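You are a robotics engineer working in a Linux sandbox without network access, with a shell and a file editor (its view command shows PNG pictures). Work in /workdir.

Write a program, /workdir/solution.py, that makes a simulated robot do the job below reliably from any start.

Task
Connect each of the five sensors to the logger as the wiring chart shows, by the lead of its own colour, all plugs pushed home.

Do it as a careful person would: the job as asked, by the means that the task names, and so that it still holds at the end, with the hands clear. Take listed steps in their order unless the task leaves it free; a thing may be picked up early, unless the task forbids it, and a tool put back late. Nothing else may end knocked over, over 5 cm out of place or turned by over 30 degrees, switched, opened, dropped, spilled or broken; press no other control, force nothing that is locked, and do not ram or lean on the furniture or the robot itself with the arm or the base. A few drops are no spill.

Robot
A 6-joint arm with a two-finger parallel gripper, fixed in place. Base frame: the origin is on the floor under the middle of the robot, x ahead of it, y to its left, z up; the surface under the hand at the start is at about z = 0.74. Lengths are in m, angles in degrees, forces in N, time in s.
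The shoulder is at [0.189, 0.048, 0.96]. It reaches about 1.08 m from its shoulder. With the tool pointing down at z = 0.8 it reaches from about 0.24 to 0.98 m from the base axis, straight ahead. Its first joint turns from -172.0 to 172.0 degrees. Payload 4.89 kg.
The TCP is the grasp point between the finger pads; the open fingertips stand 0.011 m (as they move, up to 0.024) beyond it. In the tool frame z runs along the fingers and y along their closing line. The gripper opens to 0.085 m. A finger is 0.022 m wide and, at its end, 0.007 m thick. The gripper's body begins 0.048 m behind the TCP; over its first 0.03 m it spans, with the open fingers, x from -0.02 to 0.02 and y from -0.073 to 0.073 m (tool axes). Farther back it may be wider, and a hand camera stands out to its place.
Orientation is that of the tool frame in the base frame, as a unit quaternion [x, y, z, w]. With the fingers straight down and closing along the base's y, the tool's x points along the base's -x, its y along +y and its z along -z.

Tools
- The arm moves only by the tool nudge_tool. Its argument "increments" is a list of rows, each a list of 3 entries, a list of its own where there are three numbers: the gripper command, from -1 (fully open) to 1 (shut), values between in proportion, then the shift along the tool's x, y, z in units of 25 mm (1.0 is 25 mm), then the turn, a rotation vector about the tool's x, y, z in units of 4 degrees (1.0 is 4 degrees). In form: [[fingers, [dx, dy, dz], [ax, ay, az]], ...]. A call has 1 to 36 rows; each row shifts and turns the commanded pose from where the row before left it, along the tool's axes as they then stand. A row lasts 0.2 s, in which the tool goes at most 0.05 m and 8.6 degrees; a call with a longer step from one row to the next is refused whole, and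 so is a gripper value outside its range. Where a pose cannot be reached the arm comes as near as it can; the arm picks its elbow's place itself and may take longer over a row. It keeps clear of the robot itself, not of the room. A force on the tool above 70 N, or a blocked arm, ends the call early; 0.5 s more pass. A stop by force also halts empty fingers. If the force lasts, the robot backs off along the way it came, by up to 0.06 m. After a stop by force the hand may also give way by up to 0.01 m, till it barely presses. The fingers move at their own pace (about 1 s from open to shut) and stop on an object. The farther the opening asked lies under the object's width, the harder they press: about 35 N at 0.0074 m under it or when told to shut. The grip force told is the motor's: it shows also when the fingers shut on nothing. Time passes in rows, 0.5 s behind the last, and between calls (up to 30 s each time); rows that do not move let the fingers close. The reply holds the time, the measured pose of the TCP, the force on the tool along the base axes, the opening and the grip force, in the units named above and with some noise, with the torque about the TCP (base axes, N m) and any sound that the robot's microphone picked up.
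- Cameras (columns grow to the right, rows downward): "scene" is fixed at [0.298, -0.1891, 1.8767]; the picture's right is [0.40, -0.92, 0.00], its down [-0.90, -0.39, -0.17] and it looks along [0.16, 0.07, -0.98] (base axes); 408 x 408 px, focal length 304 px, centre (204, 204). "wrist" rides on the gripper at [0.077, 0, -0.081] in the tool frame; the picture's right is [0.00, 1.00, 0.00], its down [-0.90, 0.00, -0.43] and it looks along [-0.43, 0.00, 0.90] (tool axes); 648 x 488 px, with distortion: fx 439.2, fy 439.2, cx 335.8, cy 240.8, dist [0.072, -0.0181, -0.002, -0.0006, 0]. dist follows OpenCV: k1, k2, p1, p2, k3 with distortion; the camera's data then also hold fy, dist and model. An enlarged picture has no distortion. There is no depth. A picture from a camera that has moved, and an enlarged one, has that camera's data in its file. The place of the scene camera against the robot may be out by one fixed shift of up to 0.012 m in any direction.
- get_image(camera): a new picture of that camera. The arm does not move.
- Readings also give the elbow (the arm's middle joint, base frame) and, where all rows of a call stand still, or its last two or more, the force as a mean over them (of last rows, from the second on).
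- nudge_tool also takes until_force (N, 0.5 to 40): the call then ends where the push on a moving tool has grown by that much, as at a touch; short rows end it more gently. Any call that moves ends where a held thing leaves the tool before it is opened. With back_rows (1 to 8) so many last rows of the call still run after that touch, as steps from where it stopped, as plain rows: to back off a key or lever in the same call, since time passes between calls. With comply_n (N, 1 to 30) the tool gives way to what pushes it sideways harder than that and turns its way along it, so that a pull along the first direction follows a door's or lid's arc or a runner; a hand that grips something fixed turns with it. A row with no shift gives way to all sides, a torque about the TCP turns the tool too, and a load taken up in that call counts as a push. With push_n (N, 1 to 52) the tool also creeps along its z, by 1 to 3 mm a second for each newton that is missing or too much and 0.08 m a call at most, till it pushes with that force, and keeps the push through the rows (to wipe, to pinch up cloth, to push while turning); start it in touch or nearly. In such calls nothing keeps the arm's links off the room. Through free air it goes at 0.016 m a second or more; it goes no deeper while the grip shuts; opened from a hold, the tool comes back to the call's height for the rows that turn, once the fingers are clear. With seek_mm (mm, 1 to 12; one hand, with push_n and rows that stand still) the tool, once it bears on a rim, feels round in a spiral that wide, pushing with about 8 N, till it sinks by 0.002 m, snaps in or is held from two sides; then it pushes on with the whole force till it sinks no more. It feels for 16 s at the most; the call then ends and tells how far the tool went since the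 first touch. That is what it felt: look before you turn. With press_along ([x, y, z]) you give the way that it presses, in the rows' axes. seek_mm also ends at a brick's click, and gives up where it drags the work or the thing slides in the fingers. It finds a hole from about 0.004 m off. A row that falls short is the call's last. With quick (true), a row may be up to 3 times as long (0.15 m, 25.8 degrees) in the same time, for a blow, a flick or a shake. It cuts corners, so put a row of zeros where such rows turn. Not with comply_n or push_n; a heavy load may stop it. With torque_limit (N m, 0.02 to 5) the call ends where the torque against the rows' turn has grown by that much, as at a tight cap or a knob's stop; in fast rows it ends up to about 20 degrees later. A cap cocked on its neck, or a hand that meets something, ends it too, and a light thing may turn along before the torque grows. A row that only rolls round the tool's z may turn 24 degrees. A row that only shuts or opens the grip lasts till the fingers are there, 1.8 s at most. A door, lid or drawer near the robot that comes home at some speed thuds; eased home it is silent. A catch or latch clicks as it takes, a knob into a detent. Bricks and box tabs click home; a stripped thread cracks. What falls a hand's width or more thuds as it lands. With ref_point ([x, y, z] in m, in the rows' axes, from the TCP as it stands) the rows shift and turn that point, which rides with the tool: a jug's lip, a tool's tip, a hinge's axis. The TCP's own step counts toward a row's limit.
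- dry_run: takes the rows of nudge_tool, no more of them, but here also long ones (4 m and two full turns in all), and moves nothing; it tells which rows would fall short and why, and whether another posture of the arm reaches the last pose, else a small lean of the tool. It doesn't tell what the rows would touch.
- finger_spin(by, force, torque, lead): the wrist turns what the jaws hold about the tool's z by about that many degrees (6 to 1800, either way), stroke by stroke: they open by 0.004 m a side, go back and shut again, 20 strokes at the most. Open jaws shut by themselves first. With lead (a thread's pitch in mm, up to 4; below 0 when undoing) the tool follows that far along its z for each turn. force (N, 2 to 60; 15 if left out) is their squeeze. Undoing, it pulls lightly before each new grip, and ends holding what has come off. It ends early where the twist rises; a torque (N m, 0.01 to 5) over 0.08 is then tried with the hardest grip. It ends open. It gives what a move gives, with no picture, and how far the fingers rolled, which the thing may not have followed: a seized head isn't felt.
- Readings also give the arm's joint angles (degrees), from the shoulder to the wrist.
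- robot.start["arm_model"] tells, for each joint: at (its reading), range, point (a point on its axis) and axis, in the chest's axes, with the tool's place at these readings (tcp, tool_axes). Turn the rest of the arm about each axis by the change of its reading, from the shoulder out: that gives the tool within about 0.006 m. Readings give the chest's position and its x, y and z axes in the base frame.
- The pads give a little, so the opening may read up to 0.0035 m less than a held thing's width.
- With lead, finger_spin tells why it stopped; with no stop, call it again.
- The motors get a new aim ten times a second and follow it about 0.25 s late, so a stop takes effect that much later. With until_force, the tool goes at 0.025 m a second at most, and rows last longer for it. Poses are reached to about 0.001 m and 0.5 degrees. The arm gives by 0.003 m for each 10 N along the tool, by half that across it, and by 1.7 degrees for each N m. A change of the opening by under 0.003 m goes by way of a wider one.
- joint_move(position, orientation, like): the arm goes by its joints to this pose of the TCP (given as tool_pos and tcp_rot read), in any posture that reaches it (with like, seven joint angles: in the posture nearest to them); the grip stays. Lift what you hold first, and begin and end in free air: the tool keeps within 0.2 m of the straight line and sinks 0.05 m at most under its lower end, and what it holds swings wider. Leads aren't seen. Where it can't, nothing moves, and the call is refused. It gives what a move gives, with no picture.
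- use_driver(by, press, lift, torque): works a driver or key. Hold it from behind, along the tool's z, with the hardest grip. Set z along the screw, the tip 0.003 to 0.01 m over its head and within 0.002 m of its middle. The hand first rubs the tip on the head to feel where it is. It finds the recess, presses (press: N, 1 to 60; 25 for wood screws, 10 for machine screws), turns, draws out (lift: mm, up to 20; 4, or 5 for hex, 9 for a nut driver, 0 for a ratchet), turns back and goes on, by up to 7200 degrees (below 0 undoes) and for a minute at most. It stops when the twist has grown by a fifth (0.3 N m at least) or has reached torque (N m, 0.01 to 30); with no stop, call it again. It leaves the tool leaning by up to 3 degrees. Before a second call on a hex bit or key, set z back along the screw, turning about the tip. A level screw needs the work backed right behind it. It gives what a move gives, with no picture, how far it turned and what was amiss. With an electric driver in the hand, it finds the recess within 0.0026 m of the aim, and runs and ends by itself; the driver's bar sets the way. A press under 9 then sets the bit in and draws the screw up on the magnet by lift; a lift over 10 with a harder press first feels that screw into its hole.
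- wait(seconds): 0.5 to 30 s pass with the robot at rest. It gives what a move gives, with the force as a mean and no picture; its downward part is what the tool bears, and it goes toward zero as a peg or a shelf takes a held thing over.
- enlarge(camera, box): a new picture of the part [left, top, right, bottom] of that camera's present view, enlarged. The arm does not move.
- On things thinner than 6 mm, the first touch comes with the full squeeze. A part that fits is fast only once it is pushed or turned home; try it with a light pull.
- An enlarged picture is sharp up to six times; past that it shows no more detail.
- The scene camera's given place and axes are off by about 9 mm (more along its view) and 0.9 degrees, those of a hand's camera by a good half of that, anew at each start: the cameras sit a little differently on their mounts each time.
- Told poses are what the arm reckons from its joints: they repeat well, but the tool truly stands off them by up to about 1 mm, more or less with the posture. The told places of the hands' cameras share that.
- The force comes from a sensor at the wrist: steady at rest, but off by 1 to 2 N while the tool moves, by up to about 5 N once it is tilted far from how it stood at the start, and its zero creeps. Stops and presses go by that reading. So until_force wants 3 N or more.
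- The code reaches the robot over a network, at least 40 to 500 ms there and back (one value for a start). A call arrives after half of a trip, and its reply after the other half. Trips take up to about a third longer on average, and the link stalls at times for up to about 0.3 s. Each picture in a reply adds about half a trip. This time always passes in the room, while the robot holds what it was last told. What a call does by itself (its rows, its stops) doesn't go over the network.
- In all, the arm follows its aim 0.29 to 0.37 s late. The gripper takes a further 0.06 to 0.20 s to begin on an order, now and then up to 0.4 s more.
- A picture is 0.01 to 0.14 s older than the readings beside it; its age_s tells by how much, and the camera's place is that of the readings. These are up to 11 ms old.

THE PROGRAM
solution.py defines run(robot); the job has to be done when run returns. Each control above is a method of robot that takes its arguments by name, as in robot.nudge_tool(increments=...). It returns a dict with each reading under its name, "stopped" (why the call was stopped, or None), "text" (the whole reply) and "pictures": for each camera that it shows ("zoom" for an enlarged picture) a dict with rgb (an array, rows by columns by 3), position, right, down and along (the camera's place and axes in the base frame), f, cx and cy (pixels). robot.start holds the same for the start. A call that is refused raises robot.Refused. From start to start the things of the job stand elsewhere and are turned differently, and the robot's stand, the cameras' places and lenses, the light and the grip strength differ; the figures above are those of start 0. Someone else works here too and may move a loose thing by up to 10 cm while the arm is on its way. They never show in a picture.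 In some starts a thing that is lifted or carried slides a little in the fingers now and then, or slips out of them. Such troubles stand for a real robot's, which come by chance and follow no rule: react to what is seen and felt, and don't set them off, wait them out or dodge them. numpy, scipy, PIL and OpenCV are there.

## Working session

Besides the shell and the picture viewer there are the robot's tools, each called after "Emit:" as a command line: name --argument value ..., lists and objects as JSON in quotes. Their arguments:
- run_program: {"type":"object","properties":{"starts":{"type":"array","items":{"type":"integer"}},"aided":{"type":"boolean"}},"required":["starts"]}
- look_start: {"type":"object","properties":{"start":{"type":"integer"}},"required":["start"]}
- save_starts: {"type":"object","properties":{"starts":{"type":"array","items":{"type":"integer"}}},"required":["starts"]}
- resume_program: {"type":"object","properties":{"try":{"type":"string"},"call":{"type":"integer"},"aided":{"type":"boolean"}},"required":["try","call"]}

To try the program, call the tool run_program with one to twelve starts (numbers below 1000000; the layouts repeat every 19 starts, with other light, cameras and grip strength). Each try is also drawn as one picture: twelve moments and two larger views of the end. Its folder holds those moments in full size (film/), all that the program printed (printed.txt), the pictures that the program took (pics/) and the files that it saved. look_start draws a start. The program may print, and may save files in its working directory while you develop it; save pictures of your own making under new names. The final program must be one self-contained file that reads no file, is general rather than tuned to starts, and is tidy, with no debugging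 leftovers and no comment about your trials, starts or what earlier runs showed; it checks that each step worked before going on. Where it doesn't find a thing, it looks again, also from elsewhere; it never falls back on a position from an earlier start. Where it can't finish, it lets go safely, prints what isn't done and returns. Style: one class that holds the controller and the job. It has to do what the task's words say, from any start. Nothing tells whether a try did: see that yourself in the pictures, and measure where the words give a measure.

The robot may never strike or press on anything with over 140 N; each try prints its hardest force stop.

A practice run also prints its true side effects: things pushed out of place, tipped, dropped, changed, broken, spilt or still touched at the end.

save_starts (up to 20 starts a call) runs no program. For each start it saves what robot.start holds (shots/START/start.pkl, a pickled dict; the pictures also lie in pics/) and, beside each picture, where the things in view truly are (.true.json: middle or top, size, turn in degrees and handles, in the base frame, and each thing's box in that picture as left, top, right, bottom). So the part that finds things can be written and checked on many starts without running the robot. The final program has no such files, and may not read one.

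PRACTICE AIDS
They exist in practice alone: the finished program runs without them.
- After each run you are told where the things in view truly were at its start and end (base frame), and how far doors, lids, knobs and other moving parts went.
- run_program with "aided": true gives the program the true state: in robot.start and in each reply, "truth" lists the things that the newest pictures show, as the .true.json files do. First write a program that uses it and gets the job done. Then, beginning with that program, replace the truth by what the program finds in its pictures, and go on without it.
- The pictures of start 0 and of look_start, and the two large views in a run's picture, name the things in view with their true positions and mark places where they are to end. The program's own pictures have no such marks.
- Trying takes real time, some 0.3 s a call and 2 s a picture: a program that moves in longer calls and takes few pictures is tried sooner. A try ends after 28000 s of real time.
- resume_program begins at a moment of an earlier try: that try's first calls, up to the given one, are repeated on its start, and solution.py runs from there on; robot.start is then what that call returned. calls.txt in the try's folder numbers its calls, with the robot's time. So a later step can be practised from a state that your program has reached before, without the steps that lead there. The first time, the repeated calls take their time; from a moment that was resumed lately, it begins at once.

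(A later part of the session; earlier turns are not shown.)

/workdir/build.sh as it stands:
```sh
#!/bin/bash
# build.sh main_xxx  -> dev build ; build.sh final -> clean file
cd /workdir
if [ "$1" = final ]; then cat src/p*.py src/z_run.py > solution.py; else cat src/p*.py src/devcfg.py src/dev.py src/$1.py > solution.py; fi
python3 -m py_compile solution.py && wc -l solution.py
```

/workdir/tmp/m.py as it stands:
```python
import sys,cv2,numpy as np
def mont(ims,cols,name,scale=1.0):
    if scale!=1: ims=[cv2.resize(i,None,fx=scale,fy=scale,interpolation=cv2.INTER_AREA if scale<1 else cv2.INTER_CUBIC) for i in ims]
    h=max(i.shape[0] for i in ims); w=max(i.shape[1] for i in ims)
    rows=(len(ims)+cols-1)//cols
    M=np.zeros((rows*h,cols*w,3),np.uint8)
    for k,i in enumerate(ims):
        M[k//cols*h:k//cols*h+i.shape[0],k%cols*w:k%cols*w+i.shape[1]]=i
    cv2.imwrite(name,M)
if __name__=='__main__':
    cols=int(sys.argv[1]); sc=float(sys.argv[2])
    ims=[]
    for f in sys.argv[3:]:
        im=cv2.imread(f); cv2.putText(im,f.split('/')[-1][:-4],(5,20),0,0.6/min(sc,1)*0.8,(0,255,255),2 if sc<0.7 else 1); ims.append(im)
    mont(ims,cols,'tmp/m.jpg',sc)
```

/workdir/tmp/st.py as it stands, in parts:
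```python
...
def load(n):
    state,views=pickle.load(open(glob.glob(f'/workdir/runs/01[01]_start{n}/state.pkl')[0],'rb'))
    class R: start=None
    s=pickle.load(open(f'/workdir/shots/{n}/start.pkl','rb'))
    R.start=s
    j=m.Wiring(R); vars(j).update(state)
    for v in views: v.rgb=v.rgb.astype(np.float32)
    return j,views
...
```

View /workdir/tmp/m.jpg

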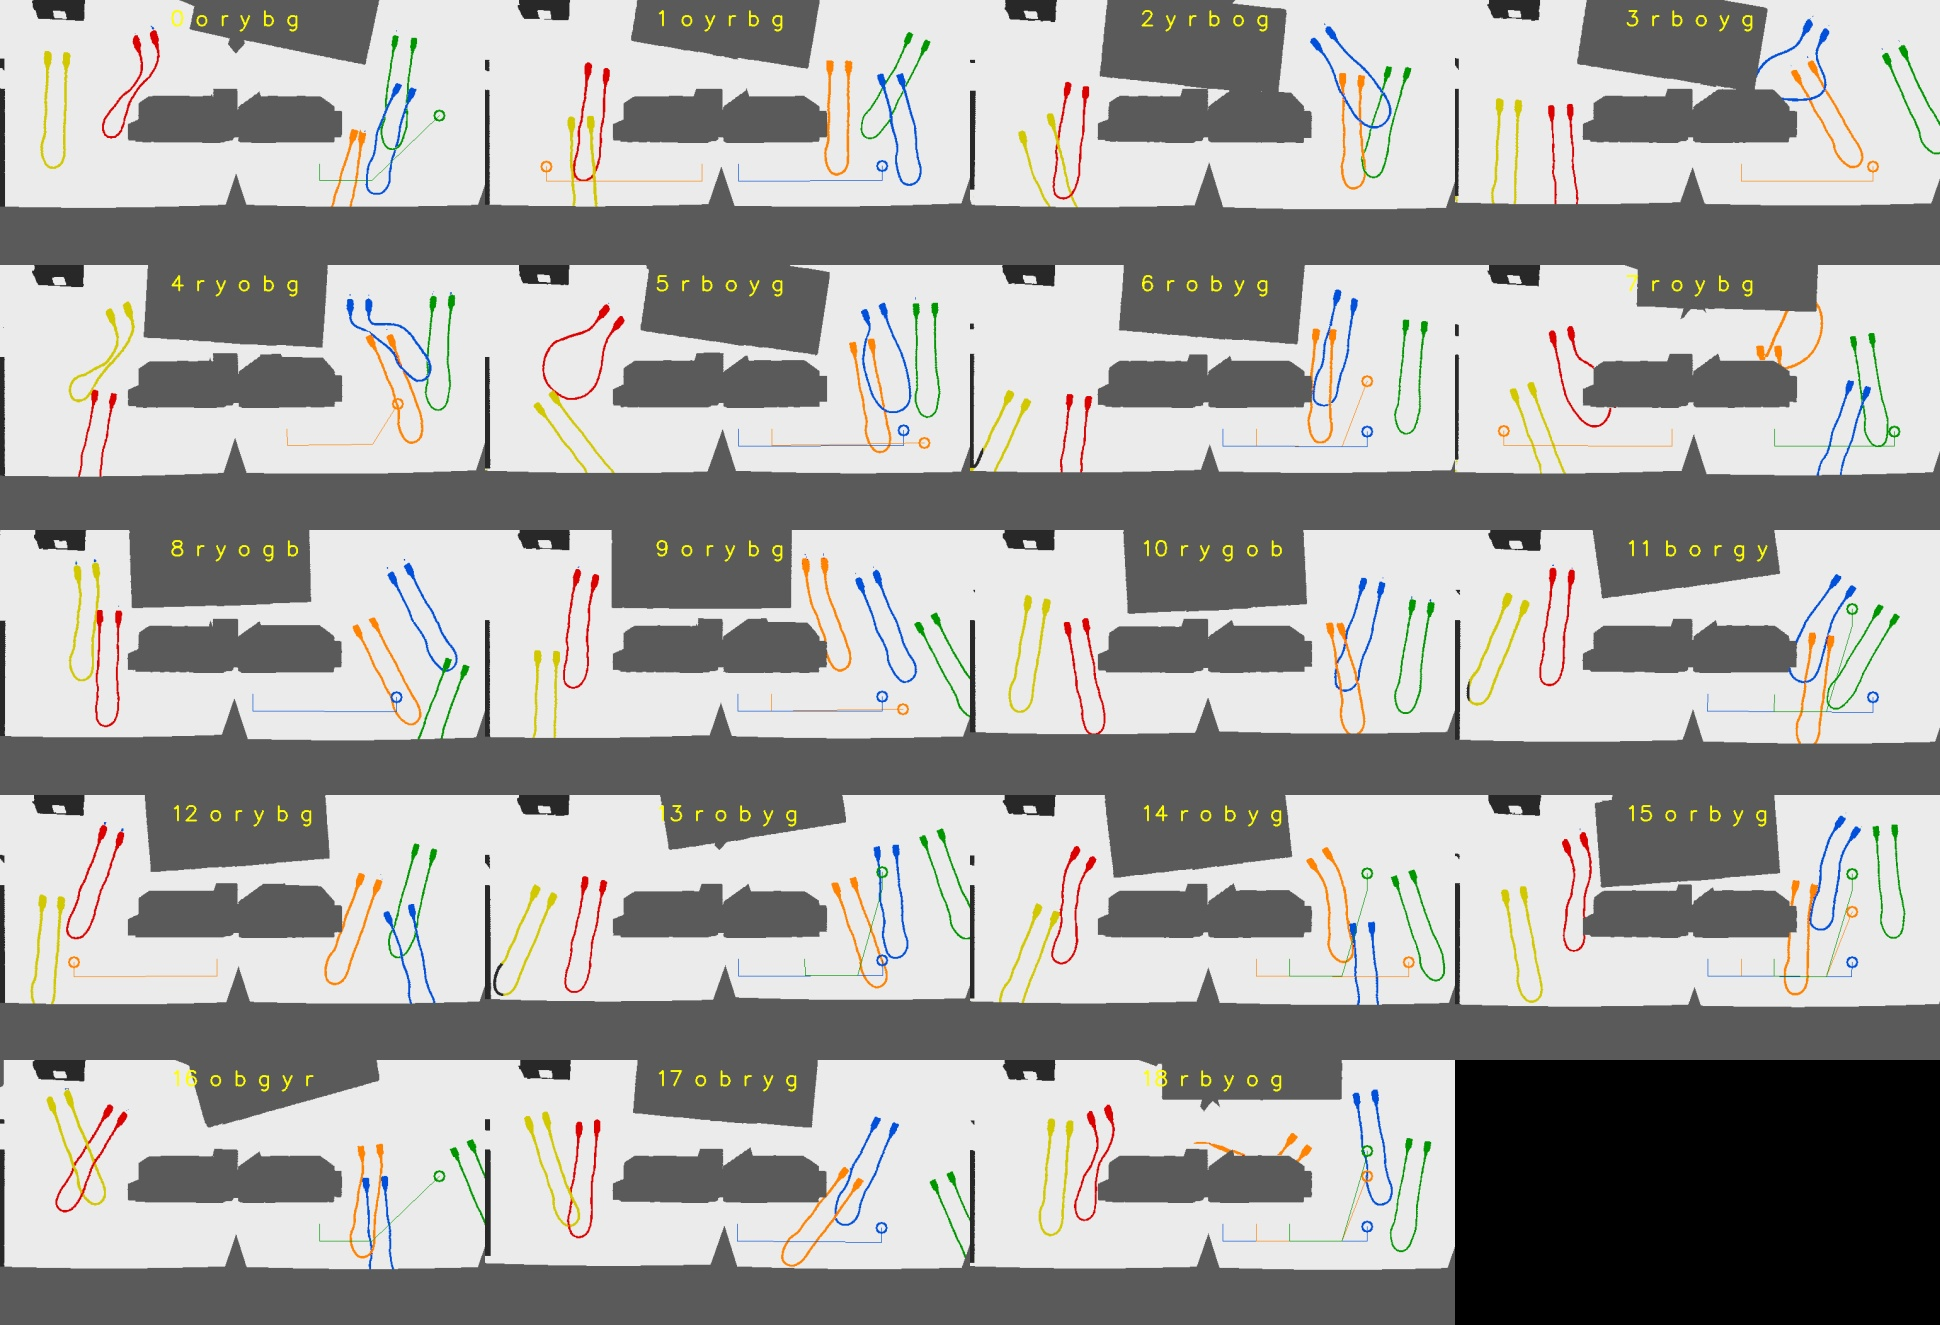

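```bash
cd /workdir; sed -i 's/^_MAXT = .*/_MAXT = 420/' src/dev.py; ./build.sh main_all; cd tmp; cat mkset.py | head -40; cat rep.py | head -30; ls *.pkl; (nohup sh -c 'python3 mkset.py c.pkl ../runs/014_* > mk.log 2>&1; python3 rep.py 0 c.pkl > rep.log 2>&1' >/dev/null 2>&1 &)
```

```text
1641 solution.py
"""mkset.py RUNS: views with hard loose plugs -> sets/RUN.pkl (indices only)"""
from hv import *
import os
def loose(j,rep):
    out=[]
    for t in things(rep):
        if not t['name'].endswith('plug'): continue
        c=np.array(t['centre'])
        if any(np.linalg.norm(c-s.place+[0.016,0,0])<0.008 for s in j.sockets.values()) or c[2]<0.74 or c[2]>0.78: continue
        out.append((t['name'].split()[0],c,t['yaw']+90,t['tilt']-90))
    return out
def cases(run):
    j,r=prep(run); P=pic_calls(r); last=None; seen=[]
    for i,k in enumerate(P):
        if r.calls[k][0]!='get_image' or i<15: continue
        L=loose(j,r.calls[k][2])
        if not L: continue
        at(j,r,k); key=np.r_[j.aim,j.angles/500,np.sum([l[1] for l in L],0)]
        if any(np.abs(key-s).max()<0.004 for s in seen): continue
        seen.append(key); yield j,r,i+1,k,L
def judge(j,r,k,L):
    at(j,r,k); seated_at(j,r.calls[k][2]); j.map[:]=m.UNSEEN; j.phantoms=[]
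    v=j.enter(j.look()); j.ports=j.ports; j.survey(v); res=[]; found=list(j.plugs)
    for col,c,h,p in L:
        px=m.project(v,np.array([c+s*m.direction(h) for s in(-.026,0,.026)]))
        vis=m.sample(v.open,px[None],False).all() and m.unit(v.eye-c)[2]>0.68
        mine=[f for f in found if f.colour==col and m.length(f.place+.004*m.direction(f.heading)-c)<0.012]
        if mine:
            f=min(mine,key=lambda f:m.length(f.place+.004*m.direction(f.heading)-c)); found=[g for g in found if g is not f]
            e=(f.place+.004*m.direction(f.heading)-c)@m.turn(h)*1000
            res.append(('hit',col,c,p,f.score,e,(f.heading-h+90)%180-90,f.pitch))
        elif vis: res.append(('miss',col,c,p))
    res+=[('false',f.colour,f.place,0,f.score) for f in found]
    return v,res
if __name__=='__main__':
    out=[]
    for run in sys.argv[2:]:
        for j,r,i,k,L in cases(run):
            v,res=judge(j,r,k,L); out+=[(run,i,v.eye[2]<1.05)+x for x in res]
    pickle.dump(out,open(sys.argv[1],'wb'))
import pickle,sys,numpy as np
R=sum([pickle.load(open(f,'rb')) for f in sys.argv[2:]],[])
for close in(True,False):
    S=[x for x in R if x[2]==close]; H=[x for x in S if x[3]=='hit']
    E=np.array([np.r_[x[8],x[9]] for x in H])
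    print('close' if close else 'far',{k:sum(x[3]==k for x in S) for k in('hit','miss','false')},'sd',E.std(0).round(1),'p95',np.percentile(abs(E),95,0).round(1),'score p5/50',np.percentile([x[7] for x in H],[5,50]).round(2))
    if sys.argv[1]=='v':
        print('  miss',' '.join(f'{x[0][2]}.{x[0][9:]}/{x[1]}{x[4][0]}z{(x[5][2]-.747)*1000:.0f}' for x in S if x[3]=='miss'))
        print('  false',' '.join(f'{x[0][2]}.{x[0][9:]}/{x[1]}{x[4][0]}:{x[7]:.2f}' for x in S if x[3]=='false'))
a.pkl
b.pkl
```

Emit:
run_program --starts '[20,21,25,11,16,13]' --aided true

```text
start 20: the program ran to its end; ended at 421 s after 218 calls; force stops 0; side effects: wr red lead b is still touched; picture: runs/015_start20/film.png
truly, at the start (base frame, m): red lead middle [0.506, 0.059, 0.743]; red plug middle [0.658, 0.063, 0.747], turned -97.0 degrees; red plug middle [0.645, 0.021, 0.747], turned -94.0 degrees; blue lead middle [0.496, -0.689, 0.744]; blue plug middle [0.638, -0.634, 0.747], turned -74.0 degrees; blue plug middle [0.639, -0.68, 0.747], turned -72.0 degrees; yellow lead middle [0.387, 0.073, 0.744]; yellow plug middle [0.533, 0.102, 0.747], turned -90.0 degrees; yellow plug middle [0.535, 0.057, 0.747], turned -87.0 degrees; green lead middle [0.596, -0.654, 0.743]; green plug middle [0.735, -0.7, 0.747], turned -113.0 degrees; green plug middle [0.717, -0.74, 0.747], turned -114.0 degrees; orange lead middle [0.522, -0.532, 0.743]; orange plug middle [0.669, -0.514, 0.747], turned -92.0 degrees; orange plug middle [0.668, -0.558, 0.747], turned -92.0 degrees; wiring chart middle [0.79, -0.268, 0.873], turned -99.0 degrees
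truly, at the end (base frame, m): red lead middle [0.413, 0.08, 0.752]; red plug middle [0.474, -0.032, 0.788], turned -90.0 degrees; red plug middle [0.6, 0.139, 0.747], turned 106.0 degrees; blue lead middle [0.496, -0.689, 0.744]; blue plug middle [0.638, -0.634, 0.747], turned -74.0 degrees; blue plug middle [0.639, -0.68, 0.747], turned -72.0 degrees; yellow lead middle [0.377, -0.266, 0.774]; yellow plug middle [0.474, -0.12, 0.788], turned -90.0 degrees; yellow plug middle [0.474, -0.413, 0.788], turned -31.0 degrees; green lead middle [0.596, -0.654, 0.743]; green plug middle [0.735, -0.7, 0.747], turned -113.0 degrees; green plug middle [0.717, -0.74, 0.747], turned -114.0 degrees; orange lead middle [0.36, -0.27, 0.761]; orange plug middle [0.474, -0.208, 0.788], turned -90.0 degrees; orange plug middle [0.474, -0.373, 0.788], turned -91.0 degrees; green parts bin middle [0.855, 0.16, 0.777], turned -93.0 degrees
CAPPED

start 21: the program ran to its end; ended at 423 s after 211 calls; force stops 0; side effects: wr red lead b is still touched; picture: runs/015_start21/film.png
truly, at the start (base frame, m): red lead middle [0.665, 0.223, 0.743]; red plug middle [0.815, 0.227, 0.747], turned -101.0 degrees; red plug middle [0.807, 0.185, 0.747], turned -94.0 degrees; blue lead middle [0.815, -0.466, 0.746]; blue plug middle [0.92, -0.365, 0.747], turned -52.0 degrees; blue plug middle [0.947, -0.4, 0.747], turned -52.0 degrees; yellow lead middle [0.582, 0.253, 0.743]; yellow plug middle [0.7, 0.333, 0.747], turned -75.0 degrees; yellow plug middle [0.741, 0.266, 0.748], turned -72.0 degrees; green lead middle [0.714, -0.522, 0.744]; green plug middle [0.856, -0.537, 0.747], turned -105.0 degrees; green plug middle [0.854, -0.582, 0.747], turned -106.0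 degrees; orange lead middle [0.69, -0.453, 0.744]; orange plug middle [0.839, -0.43, 0.747], turned -89.0 degrees; orange plug middle [0.834, -0.474, 0.747], turned -94.0 degrees
truly, at the end (base frame, m): red lead middle [0.687, 0.258, 0.94]; red plug middle [0.828, 0.241, 0.754], turned 1.0 degrees; red plug middle [0.733, 0.247, 1.151], turned 85.0 degrees; blue lead middle [0.562, -0.036, 0.769]; blue plug middle [0.673, 0.073, 0.788], turned -89.0 degrees; blue plug middle [0.674, -0.144, 0.788], turned 90.0 degrees; yellow lead middle [0.576, -0.115, 0.776]; yellow plug middle [0.674, 0.03, 0.788], turned -90.0 degrees; yellow plug middle [0.674, -0.263, 0.788], turned 90.0 degrees; green lead middle [0.714, -0.522, 0.744]; green plug middle [0.856, -0.537, 0.747], turned -105.0 degrees; green plug middle [0.854, -0.582, 0.747], turned -106.0 degrees; orange lead middle [0.69, -0.452, 0.744]; orange plug middle [0.839, -0.43, 0.747], turned -90.0 degrees; orange plug middle [0.832, -0.451, 0.747], turned -79.0 degrees
CAPPED

start 25: the program ran to its end; ended at 425 s after 190 calls; force stops 0; side effects: wr blue lead b is still touched; picture: runs/015_start25/film.png
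truly, at the start (base frame, m): red lead middle [0.457, 0.214, 0.743]; red plug middle [0.605, 0.22, 0.747], turned -96.0 degrees; red plug middle [0.601, 0.176, 0.747], turned -96.0 degrees; blue lead middle [0.699, -0.406, 0.743]; blue plug middle [0.853, -0.418, 0.747], turned -104.0 degrees; blue plug middle [0.832, -0.458, 0.747], turned -100.0 degrees; yellow lead middle [0.471, 0.405, 0.743]; yellow plug middle [0.613, 0.361, 0.747], turned -116.0 degrees; yellow plug middle [0.594, 0.322, 0.747], turned -116.0 degrees; green lead middle [0.637, -0.59, 0.743]; green plug middle [0.785, -0.579, 0.747], turned -94.0 degrees; green plug middle [0.781, -0.623, 0.747], turned -94.0 degrees; orange lead middle [0.615, -0.379, 0.744]; orange plug middle [0.761, -0.368, 0.747], turned -97.0 degrees; orange plug middle [0.761, -0.407, 0.747], turned -94.0 degrees
truly, at the end (base frame, m): red lead middle [0.479, -0.031, 0.774]; red plug middle [0.574, 0.118, 0.788], turned -89.0 degrees; red plug middle [0.574, -0.183, 0.788], turned 90.0 degrees; blue lead middle [0.706, -0.415, 0.862]; blue plug middle [0.857, -0.398, 0.747], turned -56.0 degrees; blue plug middle [0.786, -0.442, 1.049], turned -112.0 degrees; yellow lead middle [0.471, 0.405, 0.743]; yellow plug middle [0.613, 0.361, 0.747], turned -116.0 degrees; yellow plug middle [0.594, 0.322, 0.747], turned -116.0 degrees; green lead middle [0.637, -0.59, 0.743]; green plug middle [0.785, -0.579, 0.747], turned -94.0 degrees; green plug middle [0.781, -0.623, 0.747], turned -94.0 degrees; orange lead middle [0.455, -0.122, 0.769]; orange plug middle [0.574, -0.223, 0.788], turned -90.0 degrees; wiring chart middle [0.852, -0.12, 0.873], turned -94.0 degrees
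CAPPED

start 11: the program ran to its end; ended at 421 s after 201 calls; force stops 0; side effects: wr red lead a is still touched; picture: runs/015_start11/film.png
truly, at the start (base frame, m): red lead middle [0.619, 0.223, 0.743]; red plug middle [0.767, 0.228, 0.747], turned -96.0 degrees; red plug middle [0.762, 0.184, 0.747], turned -96.0 degrees; blue lead middle [0.617, -0.397, 0.744]; blue plug middle [0.757, -0.449, 0.747], turned -125.0 degrees; blue plug middle [0.731, -0.484, 0.747], turned -125.0 degrees; yellow lead middle [0.565, 0.371, 0.743]; yellow plug middle [0.709, 0.334, 0.747], turned -113.0 degrees; yellow plug middle [0.692, 0.294, 0.747], turned -113.0 degrees; green lead middle [0.551, -0.495, 0.743]; green plug middle [0.688, -0.549, 0.747], turned -120.0 degrees; green plug middle [0.666, -0.587, 0.747], turned -120.0 degrees; orange lead middle [0.471, -0.393, 0.743]; orange plug middle [0.619, -0.392, 0.747], turned -98.0 degrees; orange plug middle [0.613, -0.436, 0.747], turned -98.0 degrees
truly, at the end (base frame, m): red lead middle [0.42, 0.227, 0.766]; red plug middle [0.516, 0.118, 0.789], turned -90.0 degrees; blue lead middle [0.41, -0.03, 0.764]; blue plug middle [0.524, -0.144, 0.788], turned -90.0 degrees; blue plug middle [0.524, 0.074, 0.788], turned -90.0 degrees; yellow lead middle [0.565, 0.371, 0.743]; yellow plug middle [0.709, 0.334, 0.747], turned -113.0 degrees; yellow plug middle [0.692, 0.294, 0.747], turned -113.0 degrees; green lead middle [0.546, -0.496, 0.743]; green plug middle [0.688, -0.549, 0.747], turned -120.0 degrees; green plug middle [0.66, -0.584, 0.747], turned -116.0 degrees; orange lead middle [0.395, -0.136, 0.771]; orange plug middle [0.524, -0.058, 0.787], turned 92.0 degrees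; orange plug middle [0.524, -0.223, 0.788], turned -90.0 degrees; wiring chart middle [0.841, -0.091, 0.873], turned -82.0 degrees; green parts bin middle [0.905, 0.31, 0.777], turned -93.0 degrees
CAPPED

start 16: the program ran to its end; ended at 424 s after 201 calls; force stops 0; side effects: wr blue lead b is still touched; picture: runs/015_start16/film.png
truly, at the start (base frame, m): red lead middle [0.667, 0.308, 0.744]; red plug middle [0.803, 0.25, 0.747], turned -122.0 degrees; red plug middle [0.784, 0.217, 0.747], turned -124.0 degrees; blue lead middle [0.491, -0.396, 0.743]; blue plug middle [0.636, -0.364, 0.747], turned -86.0 degrees; blue plug middle [0.639, -0.408, 0.747], turned -86.0 degrees; yellow lead middle [0.689, 0.314, 0.744]; yellow plug middle [0.819, 0.386, 0.747], turned -70.0 degrees; yellow plug middle [0.834, 0.345, 0.747], turned -70.0 degrees; green lead middle [0.586, -0.651, 0.743]; green plug middle [0.71, -0.57, 0.747], turned -65.0 degrees; green plug middle [0.728, -0.61, 0.747], turned -66.0 degrees; orange lead middle [0.568, -0.364, 0.743]; orange plug middle [0.711, -0.352, 0.747], turned -84.0 degrees; orange plug middle [0.716, -0.396, 0.747], turned -84.0 degrees; wiring chart middle [0.917, -0.166, 0.873], turned -75.0 degrees
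truly, at the end (base frame, m): red lead middle [0.667, 0.308, 0.744]; red plug middle [0.784, 0.217, 0.747], turned -124.0 degrees; blue lead middle [0.439, -0.318, 0.947]; blue plug middle [0.558, -0.369, 0.754], turned -31.0 degrees; blue plug middle [0.488, -0.37, 1.149], turned -133.0 degrees; yellow lead middle [0.689, 0.314, 0.744]; green lead middle [0.586, -0.651, 0.743]; green plug middle [0.71, -0.57, 0.747], turned -65.0 degrees; green plug middle [0.728, -0.61, 0.747], turned -66.0 degrees; orange lead middle [0.447, -0.081, 0.769]; orange plug middle [0.574, -0.008, 0.788], turned 38.0 degrees; orange plug middle [0.574, -0.173, 0.788], turned -90.0 degrees
CAPPED

start 13: the program ran to its end; ended at 420 s after 188 calls; force stops 0; side effects: none; picture: runs/015_start13/film.png
truly, at the start (base frame, m): red lead middle [0.467, 0.278, 0.743]; red plug middle [0.615, 0.271, 0.747], turned -101.0 degrees; red plug middle [0.606, 0.228, 0.747], turned -101.0 degrees; blue lead middle [0.548, -0.459, 0.743]; blue plug middle [0.692, -0.423, 0.747], turned -84.0 degrees; blue plug middle [0.696, -0.467, 0.747], turned -84.0 degrees; yellow lead middle [0.454, 0.429, 0.743]; yellow plug middle [0.596, 0.387, 0.747], turned -115.0 degrees; yellow plug middle [0.578, 0.347, 0.747], turned -115.0 degrees; green lead middle [0.588, -0.604, 0.743]; green plug middle [0.718, -0.532, 0.747], turned -70.0 degrees; green plug middle [0.733, -0.573, 0.747], turned -70.0 degrees; orange lead middle [0.474, -0.394, 0.743]; orange plug middle [0.606, -0.326, 0.747], turned -71.0 degrees; orange plug middle [0.62, -0.368, 0.747], turned -71.0 degrees; wiring chart middle [0.823, -0.128, 0.873], turned -82.0 degrees
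truly, at the end (base frame, m): red lead middle [0.391, 0.016, 0.766]; red plug middle [0.474, 0.168, 0.788], turned -89.0 degrees; blue lead middle [0.548, -0.459, 0.743]; blue plug middle [0.692, -0.423, 0.747], turned -84.0 degrees; blue plug middle [0.696, -0.467, 0.747], turned -84.0 degrees; yellow lead middle [0.454, 0.429, 0.743]; yellow plug middle [0.596, 0.387, 0.747], turned -115.0 degrees; yellow plug middle [0.578, 0.347, 0.747], turned -115.0 degrees; green lead middle [0.588, -0.604, 0.743]; green plug middle [0.718, -0.532, 0.747], turned -70.0 degrees; green plug middle [0.733, -0.573, 0.747], turned -70.0 degrees; orange lead middle [0.36, -0.065, 0.766]; orange plug middle [0.474, -0.008, 0.788], turned -90.0 degrees; wiring chart middle [0.823, -0.128, 0.873], turned -82.0 degrees
CAPPED
```

```bash
cd /workdir/tmp; cat mk.log rep.log; for s in 20 21 25 11 16 13; do echo == $s; python3 dg.py ../runs/015_start$s 2>&1 | cut -c1-260; done; cat pic.py; ls ../runs/015_start20/pics | head -50
```

```text
close {'hit': 258, 'miss': 0, 'false': 2} sd [1.1 0.9 1.4 7.2] p95 [2.4 2.1 2.6 7.1] score p5/50 [0.74 0.89]
far {'hit': 382, 'miss': 5, 'false': 15} sd [1.4 1.3 2.2 8. ] p95 [2.9 2.7 1.8 9.3] score p5/50 [0.76 0.86]
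== 20
#35 t47 orange p17(0.664,-0.558)h-3 grip c1.3 LAY (0.428,-0.636) IN
#72 t124 orange p23(0.385,-0.571)h-64 grip c1.3 IN
#101 t183 yellow p27(0.529,0.103)h-0 grip c2.7 rise LAY (0.550,0.164) IN
#138 t258 yellow p33(0.451,0.132)h41 grip c1.3 IN
#170 t327 red p37(0.653,0.064)h-9 grip c1.2 LAY (0.640,0.164) IN
#209 t407 red p43(0.596,0.138)h16 grip c1.2
== 21
#35 t47 blue p17(0.917,-0.368)h38 LOOSEN p18 blue body(0.917,-0.368) c1.9 lean26 MOVE (-0.042,0.015)
#52 t75 blue p20(0.876,-0.353)h38 grip c1.2 LAY (0.780,0.343) IN
#92 t162 blue p26(0.745,0.320)h29 grip c2.0 IN
#124 t230 yellow p30(0.698,0.332)h16 grip c1.4 LAY (0.750,0.343) IN
#163 t313 yellow p36(0.736,0.314)h31 grip c1.5 IN
#196 t386 red p40(0.805,0.217)h-32 grip c1.5
== 25
#35 t57 red p17(0.601,0.220)h-6 grip c1.2 LAY (0.739,0.284) IN
#75 t153 red p23(0.693,0.257)h9 grip c1.2 IN
#108 t233 orange p27(0.757,-0.407)h-2 grip c2.8 rise LAY (0.650,-0.486) IN
#146 t321 orange p33(0.521,-0.401)h-50 grip c1.3 IN
#176 t389 blue p37(0.828,-0.457)h-9 grip c1.4
== 11
#35 t51 blue p17(0.754,-0.446)h-35 grip c1.3 LAY (0.480,-0.536) IN
#72 t131 blue p23(0.453,-0.483)h-76 grip c2.8 rise IN
#103 t203 orange p27(0.609,-0.435)h-9 grip c1.3 LAY (0.480,-0.586) IN
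#141 t286 orange p33(0.473,-0.529)h-59 grip c1.3 IN
#171 t353 red p37(0.764,0.229)h-6 grip c1.3 LAY (0.629,0.284)
== 16
#35 t48 orange p17(0.712,-0.396)h4 grip c1.4 LAY (0.586,-0.536) notin notin !! the plug sits badly in the fingers. MOVE (0.000,-0.300)
#83 t154 orange p25(0.546,-0.472)h11 grip c2.6 LAY (0.586,-0.536) IN
#121 t233 orange p31(0.535,-0.455)h-51 grip c1.2 IN
#151 t301 blue p35(0.632,-0.363)h4 grip c1.2 LAY (0.527,-0.436) !! the plug sits badly in the fingers. MOVE (0.000,-0.280)
#186 t388 blue p41(0.515,-0.401)h-24 grip c1.3
== 13
#35 t59 red p17(0.611,0.272)h-11 grip c1.2 LAY (0.639,0.333) IN
#74 t153 red p26(0.465,0.296)h27 grip c1.3 IN
#113 t240 orange p30(0.616,-0.369)h19 grip c1.4 LAY (0.429,-0.536) IN
#151 t333 orange p36(0.370,-0.392)h-69 grip c1.3 IN
#181 t404 blue p40(0.692,-0.468)h5 grip c1.3
import sys,glob,cv2,numpy as np
sys.path.insert(0,'/workdir/tmp')
from m import mont
run=sys.argv[1]; cols=int(sys.argv[2]); sc=float(sys.argv[3])
fs=sorted([f for f in glob.glob(f'/workdir/runs/{run}/pics/*.png') if not f.split('/')[-1].startswith('000_')],key=lambda f:int(f.split('/')[-1].split('_')[0]))
ims=[]
for a in sys.argv[4:]:
    im=cv2.imread(fs[int(a)-1]); im=(255*(im/255.)**0.8).astype(np.uint8)
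    cv2.putText(im,a,(5,30),0,1.0,(0,255,255),2); ims.append(im)
mont(ims,cols,'/workdir/tmp/m.jpg',sc)
000_scene.json
000_scene.png
000_wrist.json
000_wrist.png
003_wrist.json
003_wrist.png
005_wrist.json
005_wrist.png
008_wrist.json
008_wrist.png
015_wrist.json
015_wrist.png
018_wrist.json
018_wrist.png
020_wrist.json
020_wrist.png
022_wrist.json
022_wrist.png
025_wrist.json
025_wrist.png
027_wrist.json
027_wrist.png
030_wrist.json
030_wrist.png
032_wrist.json
032_wrist.png
035_wrist.json
035_wrist.png
037_wrist.json
037_wrist.png
040_wrist.json
040_wrist.png
042_wrist.json
042_wrist.png
044_wrist.json
044_wrist.png
047_wrist.json
047_wrist.png
056_zoom.json
056_zoom.png
066_scene.json
066_scene.png
068_scene.json
068_scene.png
077_zoom.json
077_zoom.png
091_wrist.json
091_wrist.png
094_wrist.json
094_wrist.png
```

```bash
cd /workdir/tmp; cat > hang.py <<'E'
import sys,pickle,numpy as np,glob
np.set_printoptions(precision=3,suppress=True,linewidth=200)
for run in sys.argv[1:]:
    C=pickle.load(open(run+'/rec.pkl','rb'))
    for k,(n,kw,r) in enumerate(C):
        if n=='get_image' and kw['camera']=='scene':
            t=r['truth']; t=t['scene'] if isinstance(t,dict) and 'scene' in t else t
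            t=t['things'] if isinstance(t,dict) and 'things' in t else t
            hi=[x for x in t if x['name'].endswith('plug') and x['centre'][2]>0.8]
            print(run[-7:],k,np.array(r['tool_pos']) if 'tool_pos' in r else '',[(x['name'][0],np.array(x['centre']),round(x['tilt'])) for x in hi])
E
python3 hang.py ../runs/015_*; sed -n '/^> connect_one_end/,$p' ../runs/015_start16/log.txt | cut -c1-330 | sed -n '18,90p'
```

```text
start11 53  [('b', array([ 0.632, -0.42 ,  1.362]), 139), ('b', array([ 0.595, -0.39 ,  0.832]), 5)]
start11 55  [('b', array([ 0.487, -0.55 ,  1.361]), 136), ('b', array([ 0.432, -0.535,  0.834]), 3)]
start11 121  [('o', array([ 0.467, -0.339,  0.848]), 5), ('o', array([ 0.475, -0.401,  1.355]), 113)]
start11 123  [('o', array([ 0.496, -0.604,  0.836]), 8), ('o', array([ 0.487, -0.6  ,  1.362]), 144)]
start11 189  [('r', array([0.628, 0.223, 1.357]), 124), ('r', array([0.563, 0.214, 0.84 ]), 2)]
start11 191  [('r', array([0.64 , 0.287, 1.358]), 131), ('r', array([0.622, 0.284, 0.837]), 7)]
start13 53  [('r', array([0.473, 0.281, 1.354]), 105), ('r', array([0.407, 0.252, 0.851]), 2)]
start13 55  [('r', array([0.654, 0.338, 1.36 ]), 133), ('r', array([0.629, 0.324, 0.836]), 5)]
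start13 131  [('o', array([ 0.432, -0.348,  0.847]), 2), ('o', array([ 0.476, -0.404,  1.355]), 113)]
start13 133  [('o', array([ 0.405, -0.524,  0.838]), 6), ('o', array([ 0.434, -0.55 ,  1.358]), 130)]
start16 53  [('o', array([ 0.547, -0.326,  0.839]), 7), ('o', array([ 0.574, -0.372,  1.359]), 130)]
start16 55  [('o', array([ 0.602, -0.559,  0.835]), 10), ('o', array([ 0.594, -0.549,  1.366]), 159)]
start16 101  [('o', array([ 0.469, -0.446,  0.841]), 6), ('o', array([ 0.473, -0.497,  1.357]), 126)]
start16 103  [('o', array([ 0.564, -0.512,  0.834]), 10), ('o', array([ 0.596, -0.549,  1.363]), 148)]
start16 169  [('b', array([ 0.496, -0.406,  1.352]), 141), ('b', array([ 0.464, -0.377,  0.826]), 3)]
start16 171  [('b', array([ 0.536, -0.449,  1.355]), 152), ('b', array([ 0.544, -0.465,  0.825]), 8)]
start20 53  [('o', array([ 0.488, -0.508,  0.837]), 3), ('o', array([ 0.526, -0.545,  1.363]), 140)]
start20 55  [('o', array([ 0.415, -0.621,  0.835]), 3), ('o', array([ 0.434, -0.652,  1.364]), 147)]
start20 119  [('y', array([0.459, 0.084, 1.351]), 105), ('y', array([0.388, 0.088, 0.849]), 2)]
start20 121  [('y', array([0.559, 0.165, 1.35 ]), 105), ('y', array([0.49 , 0.156, 0.849]), 3)]
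start20 188  [('r', array([0.517, 0.058, 1.355]), 105), ('r', array([0.457, 0.055, 0.851]), 4)]
start20 190  [('r', array([0.652, 0.164, 1.357]), 120), ('r', array([0.634, 0.163, 0.842]), 8)]
start21 70  [('b', array([ 0.808, -0.456,  1.364]), 150), ('b', array([ 0.756, -0.43 ,  0.829]), 2)]
start21 74  [('b', array([0.798, 0.349, 1.363]), 151), ('b', array([0.766, 0.355, 0.826]), 4)]
start21 142  [('y', array([0.593, 0.266, 1.356]), 117), ('y', array([0.525, 0.23 , 0.846]), 2)]
start21 144  [('y', array([0.765, 0.348, 1.364]), 150), ('y', array([0.781, 0.354, 0.835]), 9)]
start25 53  [('r', array([0.484, 0.212, 1.355]), 106), ('r', array([0.415, 0.193, 0.851]), 2)]
start25 55  [('r', array([0.757, 0.286, 1.364]), 148), ('r', array([0.733, 0.276, 0.834]), 3)]
start25 126  [('o', array([ 0.581, -0.353,  0.835]), 1), ('o', array([ 0.623, -0.393,  1.357]), 134)]
start25 128  [('o', array([ 0.611, -0.468,  0.834]), 3), ('o', array([ 0.662, -0.503,  1.363]), 150)]
    #47 nudge_tool 3 {until_force:4.5} t 70.7 [ 0.7116 -0.3948  0.86  ] F [-0.1 -0.7 -0.9] op 0.0135 31.1 
    #48 nudge_tool 6 {until_force:4.5} t 75.7 [ 0.6822 -0.3886  0.9619] F [ 0.  0. -1.] op 0.0135 31 
    #49 nudge_tool 6 {until_force:4.5} t 80.7 [ 0.6529 -0.3821  1.0638] F [ 0.3 -0.1 -1.4] op 0.0135 30.8 
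    #50 nudge_tool 6 {until_force:4.5} t 85.7 [ 0.6237 -0.3754  1.1659] F [ 1.2 -0.3 -1.9] op 0.0135 30.7 
    #51 nudge_tool 6 {until_force:4.5} t 90.8 [ 0.5949 -0.3701  1.2684] F [ 1.2  0.6 -2.8] op 0.0135 30.6 
    #52 nudge_tool 6 {until_force:4.5} t 95.8 [ 0.5656 -0.3629  1.3702] F [ 1.3  1.1 -1.9] op 0.0135 30.9 
LAY (0.586,-0.536)
    #53 get_image pic19
    #54 nudge_tool 9  t 98.4 [ 0.5849 -0.5362  1.3709] F [ 0.6  0.5 -3.7] op 0.0135 31.3 
    #55 get_image pic20
    #56 nudge_tool 5  t 100.3 [ 0.5857 -0.5363  1.271 ] F [ 1.4 -0.5 -3.2] op 0.0135 30.3 
    #57 nudge_tool 1  t 101.2 [ 0.5857 -0.5362  1.2712] F [ 1.46 -0.29 -3.16] op 0.0135 30.8 
    #58 nudge_tool 14  t 104.8 [ 0.4929 -0.3758  1.0651] F [ 1.1  0.4 -1.5] op 0.0135 30.8 
    #59 nudge_tool 8  t 107.2 [ 0.4937 -0.2738  0.9521] F [ 0.8 -0.5  0. ] op 0.0135 31.1 
    #60 nudge_tool 8  t 109.5 [ 0.4942 -0.1727  0.8407] F [ 0.5 -0.6 -1. ] op 0.0135 30.4 
    #61 nudge_tool 3  t 110.8 [ 0.5353 -0.1728  0.84  ] F [-0.3 -0.1 -1.1] op 0.0135 30.7 
< lay_out  = 3 (0.4s)
> insert [{place=[ 0.5897 -0.1726  0.7886] heading=-0.3607}] 
    #62 nudge_tool 5  t 112.6 [ 0.5435 -0.1726  0.8063] F [ 0.46 -0.16 -0.4 ] op 0.0135 30.7 
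    #63 enlarge pic21
< held_plug [] = [{place=[ 0.5421 -0.1715  0.7909] heading=-0.483 pitch=12.12 score=0.9078 offset=[-0.0014  0.0012 -0.0154] tilt=[-0.1223 12.1181  0.    ]}, <view 21>] (0.3s)
    #64 nudge_tool 4  t 114.6 [ 0.5567 -0.1733  0.8037] F [-0.76 -0.76 -0.24] op 0.0135 30.7 
< line_up [{place=[ 0.5897 -0.1726  0.7886] heading=-0.3607}] = [ 0.5643 -0.1735  0.8034] (0.3s)
    #65 nudge_tool 6  t 116.5 [ 0.5679 -0.1734  0.8044] F [-5.71  1.68  2.61] op 0.0135 30.6 
    #66 nudge_tool 5  t 118.3 [ 0.5708 -0.1734  0.8042] F [-34.02  -0.87   8.43] op 0.0135 30.7 
< press [[ 1.     -0.0063 -0.    ], [-0.76 -0.76 -0.24], 24, 0.007] = True (0.0s)
    #67 nudge_tool 11  t 121.2 [ 0.5482 -0.1737  0.8037] F [ 0.31 -0.68 -0.32] op 0.0135 30.5 
< insert  = False (0.3s)
> insert [{place=[ 0.5897 -0.1726  0.7886] heading=-0.3607}] 
    #68 nudge_tool 4  t 122.8 [ 0.5438 -0.1725  0.8074] F [ 0.33 -0.19 -0.19] op 0.0135 31.6 
    #69 enlarge pic22
< held_plug [] = [{place=[ 0.5422 -0.1716  0.7923] heading=-0.7761 pitch=12.28 score=0.8979 offset=[-0.0015  0.0009 -0.0151] tilt=[-0.4154 12.2811  0.    ]}, <view 22>] (0.3s)
    #70 nudge_tool 4  t 124.7 [ 0.5563 -0.1731  0.8036] F [-0.86 -0.61 -0.28] op 0.0135 30.9 
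< line_up [{place=[ 0.5897 -0.1726  0.7886] heading=-0.3607}] = [ 0.5644 -0.1733  0.8031] (0.3s)
    #71 nudge_tool 6  t 126.7 [ 0.568  -0.1734  0.8043] F [-6.31 -0.76  4.33] op 0.0135 30.5 
    #72 nudge_tool 5  t 128.4 [ 0.5707 -0.1735  0.8043] F [-32.92  -0.8    8.5 ] op 0.0135 30.6 
< press [[ 1.     -0.0063 -0.    ], [-0.86 -0.61 -0.28], 24, 0.007] = True (0.0s)
    #73 nudge_tool 11  t 131.4 [ 0.5485 -0.1732  0.8025] F [-0.26 -0.51 -0.53] op 0.0135 30.4 
< insert  = False (0.3s)
> insert [{place=[ 0.5897 -0.1726  0.7886] heading=-0.3607}] 
    #74 nudge_tool 4  t 132.9 [ 0.5436 -0.1722  0.8065] F [ 0.54  0.44 -0.25] op 0.0135 30.6 
    #75 enlarge pic23
< held_plug [] = [{place=[ 0.5424 -0.1714  0.7912] heading=-0.8385 pitch=13.19 score=0.8929 offset=[-0.0013  0.0009 -0.0153] tilt=[-0.4778 13.1923  0.    ]}, <view 23>] (0.3s)
PRINT Trouble: the plug sits badly in the fingers.
> put_down [] 
MOVE (0.000,-0.300)
    #76 nudge_tool 1 {until_force:4.5} t 134.3 [ 0.5435 -0.1722  0.8064] F [ 0.9  0.3 -0.6] op 0.0135 31.2 
    #77 nudge_tool 6 {until_force:4.5} t 139.1 [ 0.5434 -0.2725  0.7992] F [ 0.   0.8 -0.5] op 0.0135 30 
    #78 nudge_tool 6 {until_force:4.5} t 143.8 [ 0.5434 -0.3728  0.7913] F [-0.1  0.1  0.1] op 0.0135 30.9 
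    #79 nudge_tool 6 {until_force:4.5} t 148.6 [ 0.5437 -0.4723  0.7842] F [-0.2  0.9 -0.4] op 0.0135 31.1 
    #80 nudge_tool 1 {until_force:4.5} t 149.5 [ 0.5436 -0.4723  0.7794] F [ 0.8  0.4 -0.1] op 0.0135 30.8 
    #81 nudge_tool 4 {until_force:4} t 151.1 [ 0.5438 -0.4727  0.7656] F [-0.4  0.   0. ] op 0.0135 31.2 
    #82 nudge_tool 1  t 152.2 [ 0.5437 -0.4727  0.7656] F [-0.66 -0.22 -0.2 ] op 0.0237 0.1 
    #83 nudge_tool 5  t 154 [ 0.5434 -0.4723  0.86  ] F [ 0.   0.4 -0.7] op 0.0237 0 
> connect_one_end [orange] 
    #84 nudge_tool 7  t 156.2 [ 0.5077 -0.473   1.0628] F [-0.53  0.   -0.15] op 0.0852 0 
    #85 get_image pic24
< search [orange] = [{colour=orange place=[ 0.5467 -0.4723  0.7481] heading=11.78 pitch=0.4123 score=0.8376}, {colour=orange place=[ 0.55   -0.5025  0.748 ] heading=-1.075 pitch=0.6917 score=0.825}] (1.7s)
    #86 nudge_tool 7  t 160.1 [ 0.5859 -0.4639  0.8653] F [-0.12 -0.95 -0.51] op 0.0303 0 
    #87 get_image pic25
< look_closely [{colour=orange place=[ 0.5467 -0.4723  0.7481] heading=11.78 pitch=0.4123 score=0.8376}] = {colour=orange place=[ 0.5464 -0.4723  0.7487] heading=11.12 pitch=-1.526 score=0.8618} (0.7s)
> take_hold [{colour=orange spot=[ 0.5464 -0.4723  0.7487] end=[ 0.5464 -0.4723  0.7487] tail=0 radius=0.007 place=[ 0.546  -0.4702  0.7638] angles=[11.1158  0.      0.    ] opening=0.02567 rise=0.001 cost=2.592}] 
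    #88 nudge_tool 5  t 162.7 [ 0.5466 -0.4698  0.8141] F [ 0.58 -0.24 -0.31] op 0.0255 0.1 
    #89 nudge_tool 10 {until_force:4} t 165.4 [ 0.5465 -0.4699  0.7696] F [-0.1  0.2 -0.8] op 0.0255 0.1 
    #90 nudge_tool 7 {until_force:4} t 167.3 [ 0.5466 -0.4701  0.764 ] F [-0.7 -0.2  0.7] op 0.0255 0 stopped in row 6: the force on the tool changed by as much as was asked; the commanded pose now lies on the row's line, as far along as the tool got
    #91 nudge_tool 2  t 168.4 [ 0.5465 -0.4698  0.765 ] F [-0.5  0.   0.2] op 0.0255 0.1 
    #92 nudge_tool 1  t 169.8 [ 0.5465 -0.4698  0.765 ] F [-0.39 -0.18  0.15] op 0.0141 30.7 
    #93 nudge_tool 3 {until_force:4.5} t 172.2 [ 0.5465 -0.4697  0.8049] F [-0.2 -0.5 -0.9] op 0.0141 30.8 
    #94 enlarge pic26
< held_plug [] = [{place=[ 0.545  -0.4692  0.789 ] heading=10.31 pitch=0.05921 score=0.9106 offset=[-0.0014  0.0008 -0.0159] tilt=[-0.826   0.1733  0.    ]}, <view 26>] (0.3s)
> lay_out [] 
    #95 nudge_tool 3 {until_force:4.5} t 175.9 [ 0.5458 -0.47    0.8603] F [-0.3 -0.3 -1. ] op 0.0141 31.2 
    #96 nudge_tool 6 {until_force:4.5} t 180.8 [ 0.5293 -0.4738  0.9616] F [-0.5  0.1 -1.3] op 0.0135 30.8 
```

```bash
cd /workdir/tmp; awk '/#74 /,/#92 /' ../runs/015_start13/log.txt | cut -c1-250; awk '/#151 /,/#186 /' ../runs/015_start16/log.txt | grep -v "^    #" | cut -c1-300; python3 pic.py 015_start13 3 0.8 19 20 22 23 24 25
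```

```text
    #74 nudge_tool 3  t 153.1 [0.4704 0.1681 0.8608] F [-0.1  0.2 -0.4] op 0.0235 0.1 
> connect_one_end [red] 
    #75 nudge_tool 9  t 155.9 [0.6048 0.3331 1.0629] F [-0.18  0.57  0.73] op 0.0848 0.1 
    #76 get_image pic22
    #77 nudge_tool 4  t 158.7 [0.5548 0.2533 1.063 ] F [-0.27 -0.41  0.16] op 0.0848 0.1 
    #78 get_image pic23
    #79 nudge_tool 6  t 162.3 [0.7146 0.2531 1.063 ] F [0.67 0.52 0.75] op 0.0848 0.1 
    #80 get_image pic24
    #81 nudge_tool 10  t 166 [0.3748 0.2538 1.0631] F [-0.57  0.42 -0.2 ] op 0.0848 0 
    #82 get_image pic25
< search [red] = [{colour=red place=[0.4656 0.2956 0.7475] heading=26.03 pitch=-0.05511 score=0.8521}] (2.9s)
    #83 nudge_tool 8  t 170.3 [0.5016 0.3134 0.8657] F [0.4  0.75 0.07] op 0.0297 0.1 
    #84 get_image pic26
< look_closely [{colour=red place=[0.4656 0.2956 0.7475] heading=26.03 pitch=-0.05511 score=0.8521}] = {colour=red place=[0.4653 0.2957 0.7475] heading=26.93 pitch=1.165 score=0.8841} (0.7s)
> take_hold [{colour=red spot=[0.4653 0.2957 0.7475] end=[0.4653 0.2957 0.7475] tail=0 radius=0.007 place=[0.4653 0.2957 0.7637] angles=[26.9279  0.      0.    ] opening=0.03 rise=0.001 cost=1.348}] 
    #85 nudge_tool 5  t 173.4 [0.4656 0.2963 0.8143] F [0.45 0.41 0.3 ] op 0.0297 0.1 
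    #86 nudge_tool 10 {until_force:4} t 176.4 [0.4654 0.296  0.7697] F [0.3 0.9 0.2] op 0.0297 0 
    #87 nudge_tool 7 {until_force:4} t 178.6 [0.4651 0.2959 0.7639] F [0.6 0.5 1. ] op 0.0297 0.1 stopped in row 7: the force on the tool changed by as much as was asked; the commanded pose now lies on the row's line, as far along as the tool got
    #88 nudge_tool 2  t 180 [0.4651 0.2958 0.7647] F [0.4 0.2 0.6] op 0.0297 0 
    #89 nudge_tool 1  t 181.8 [0.4651 0.2958 0.7648] F [0.33 0.24 0.55] op 0.0137 27.5 
    #90 nudge_tool 3 {until_force:4.5} t 184.4 [0.4655 0.2961 0.8046] F [ 0.4  0.5 -0.1] op 0.0137 26.6 
    #91 enlarge pic27
< held_plug [] = [{place=[0.4655 0.2961 0.7877] heading=27.04 pitch=2.647 score=0.9098 offset=[-0.      0.0001 -0.0169] tilt=[0.1072 2.6737 0.    ]}, <view 27>] (0.3s)
> carry [2] 
    #92 nudge_tool 3 {until_force:4.5} t 188 [0.4653 0.2962 0.8504] F [0.4 1.3 0.1] op 0.0137 25.9 
> connect_one_end [blue] 
< search [blue] = [{colour=blue place=[ 0.6324 -0.3635  0.7475] heading=4.563 pitch=1.072 score=0.8784}, {colour=blue place=[ 0.6352 -0.4078  0.7474] heading=3.169 pitch=0.7669 score=0.8644}] (1.5s)
< look_closely [{colour=blue place=[ 0.6324 -0.3635  0.7475] heading=4.563 pitch=1.072 score=0.8784}] = {colour=blue place=[ 0.6319 -0.363   0.7478] heading=3.576 pitch=-0.0906 score=0.9202} (0.7s)
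> take_hold [{colour=blue spot=[ 0.6319 -0.363   0.7478] end=[ 0.6319 -0.363   0.7478] tail=0 radius=0.007 place=[ 0.6319 -0.363   0.7635] angles=[3.5764 0.     0.    ] opening=0.03 rise=0.001 cost=1.24}] 
< held_plug [] = [{place=[ 0.6314 -0.3623  0.7882] heading=2.761 pitch=1.369 score=0.9016 offset=[-0.      0.0009 -0.0163] tilt=[-0.6757  1.4798  0.    ]}, <view 36>] (0.4s)
> lay_out [] 
LAY (0.527,-0.436)
< lay_out  = 1 (0.6s)
> insert [{place=[ 0.5902 -0.0931  0.7889] heading=-0.3607}] 
< held_plug [] = [{place=[ 0.544  -0.0925  0.784 ] heading=-0.4483 pitch=25.4 score=0.9357 offset=[ 0.0003  0.0009 -0.0232] tilt=[-0.0876 25.4042  0.    ]}, <view 39>] (0.3s)
PRINT Trouble: the plug sits badly in the fingers.
> put_down [] 
MOVE (0.000,-0.280)
```

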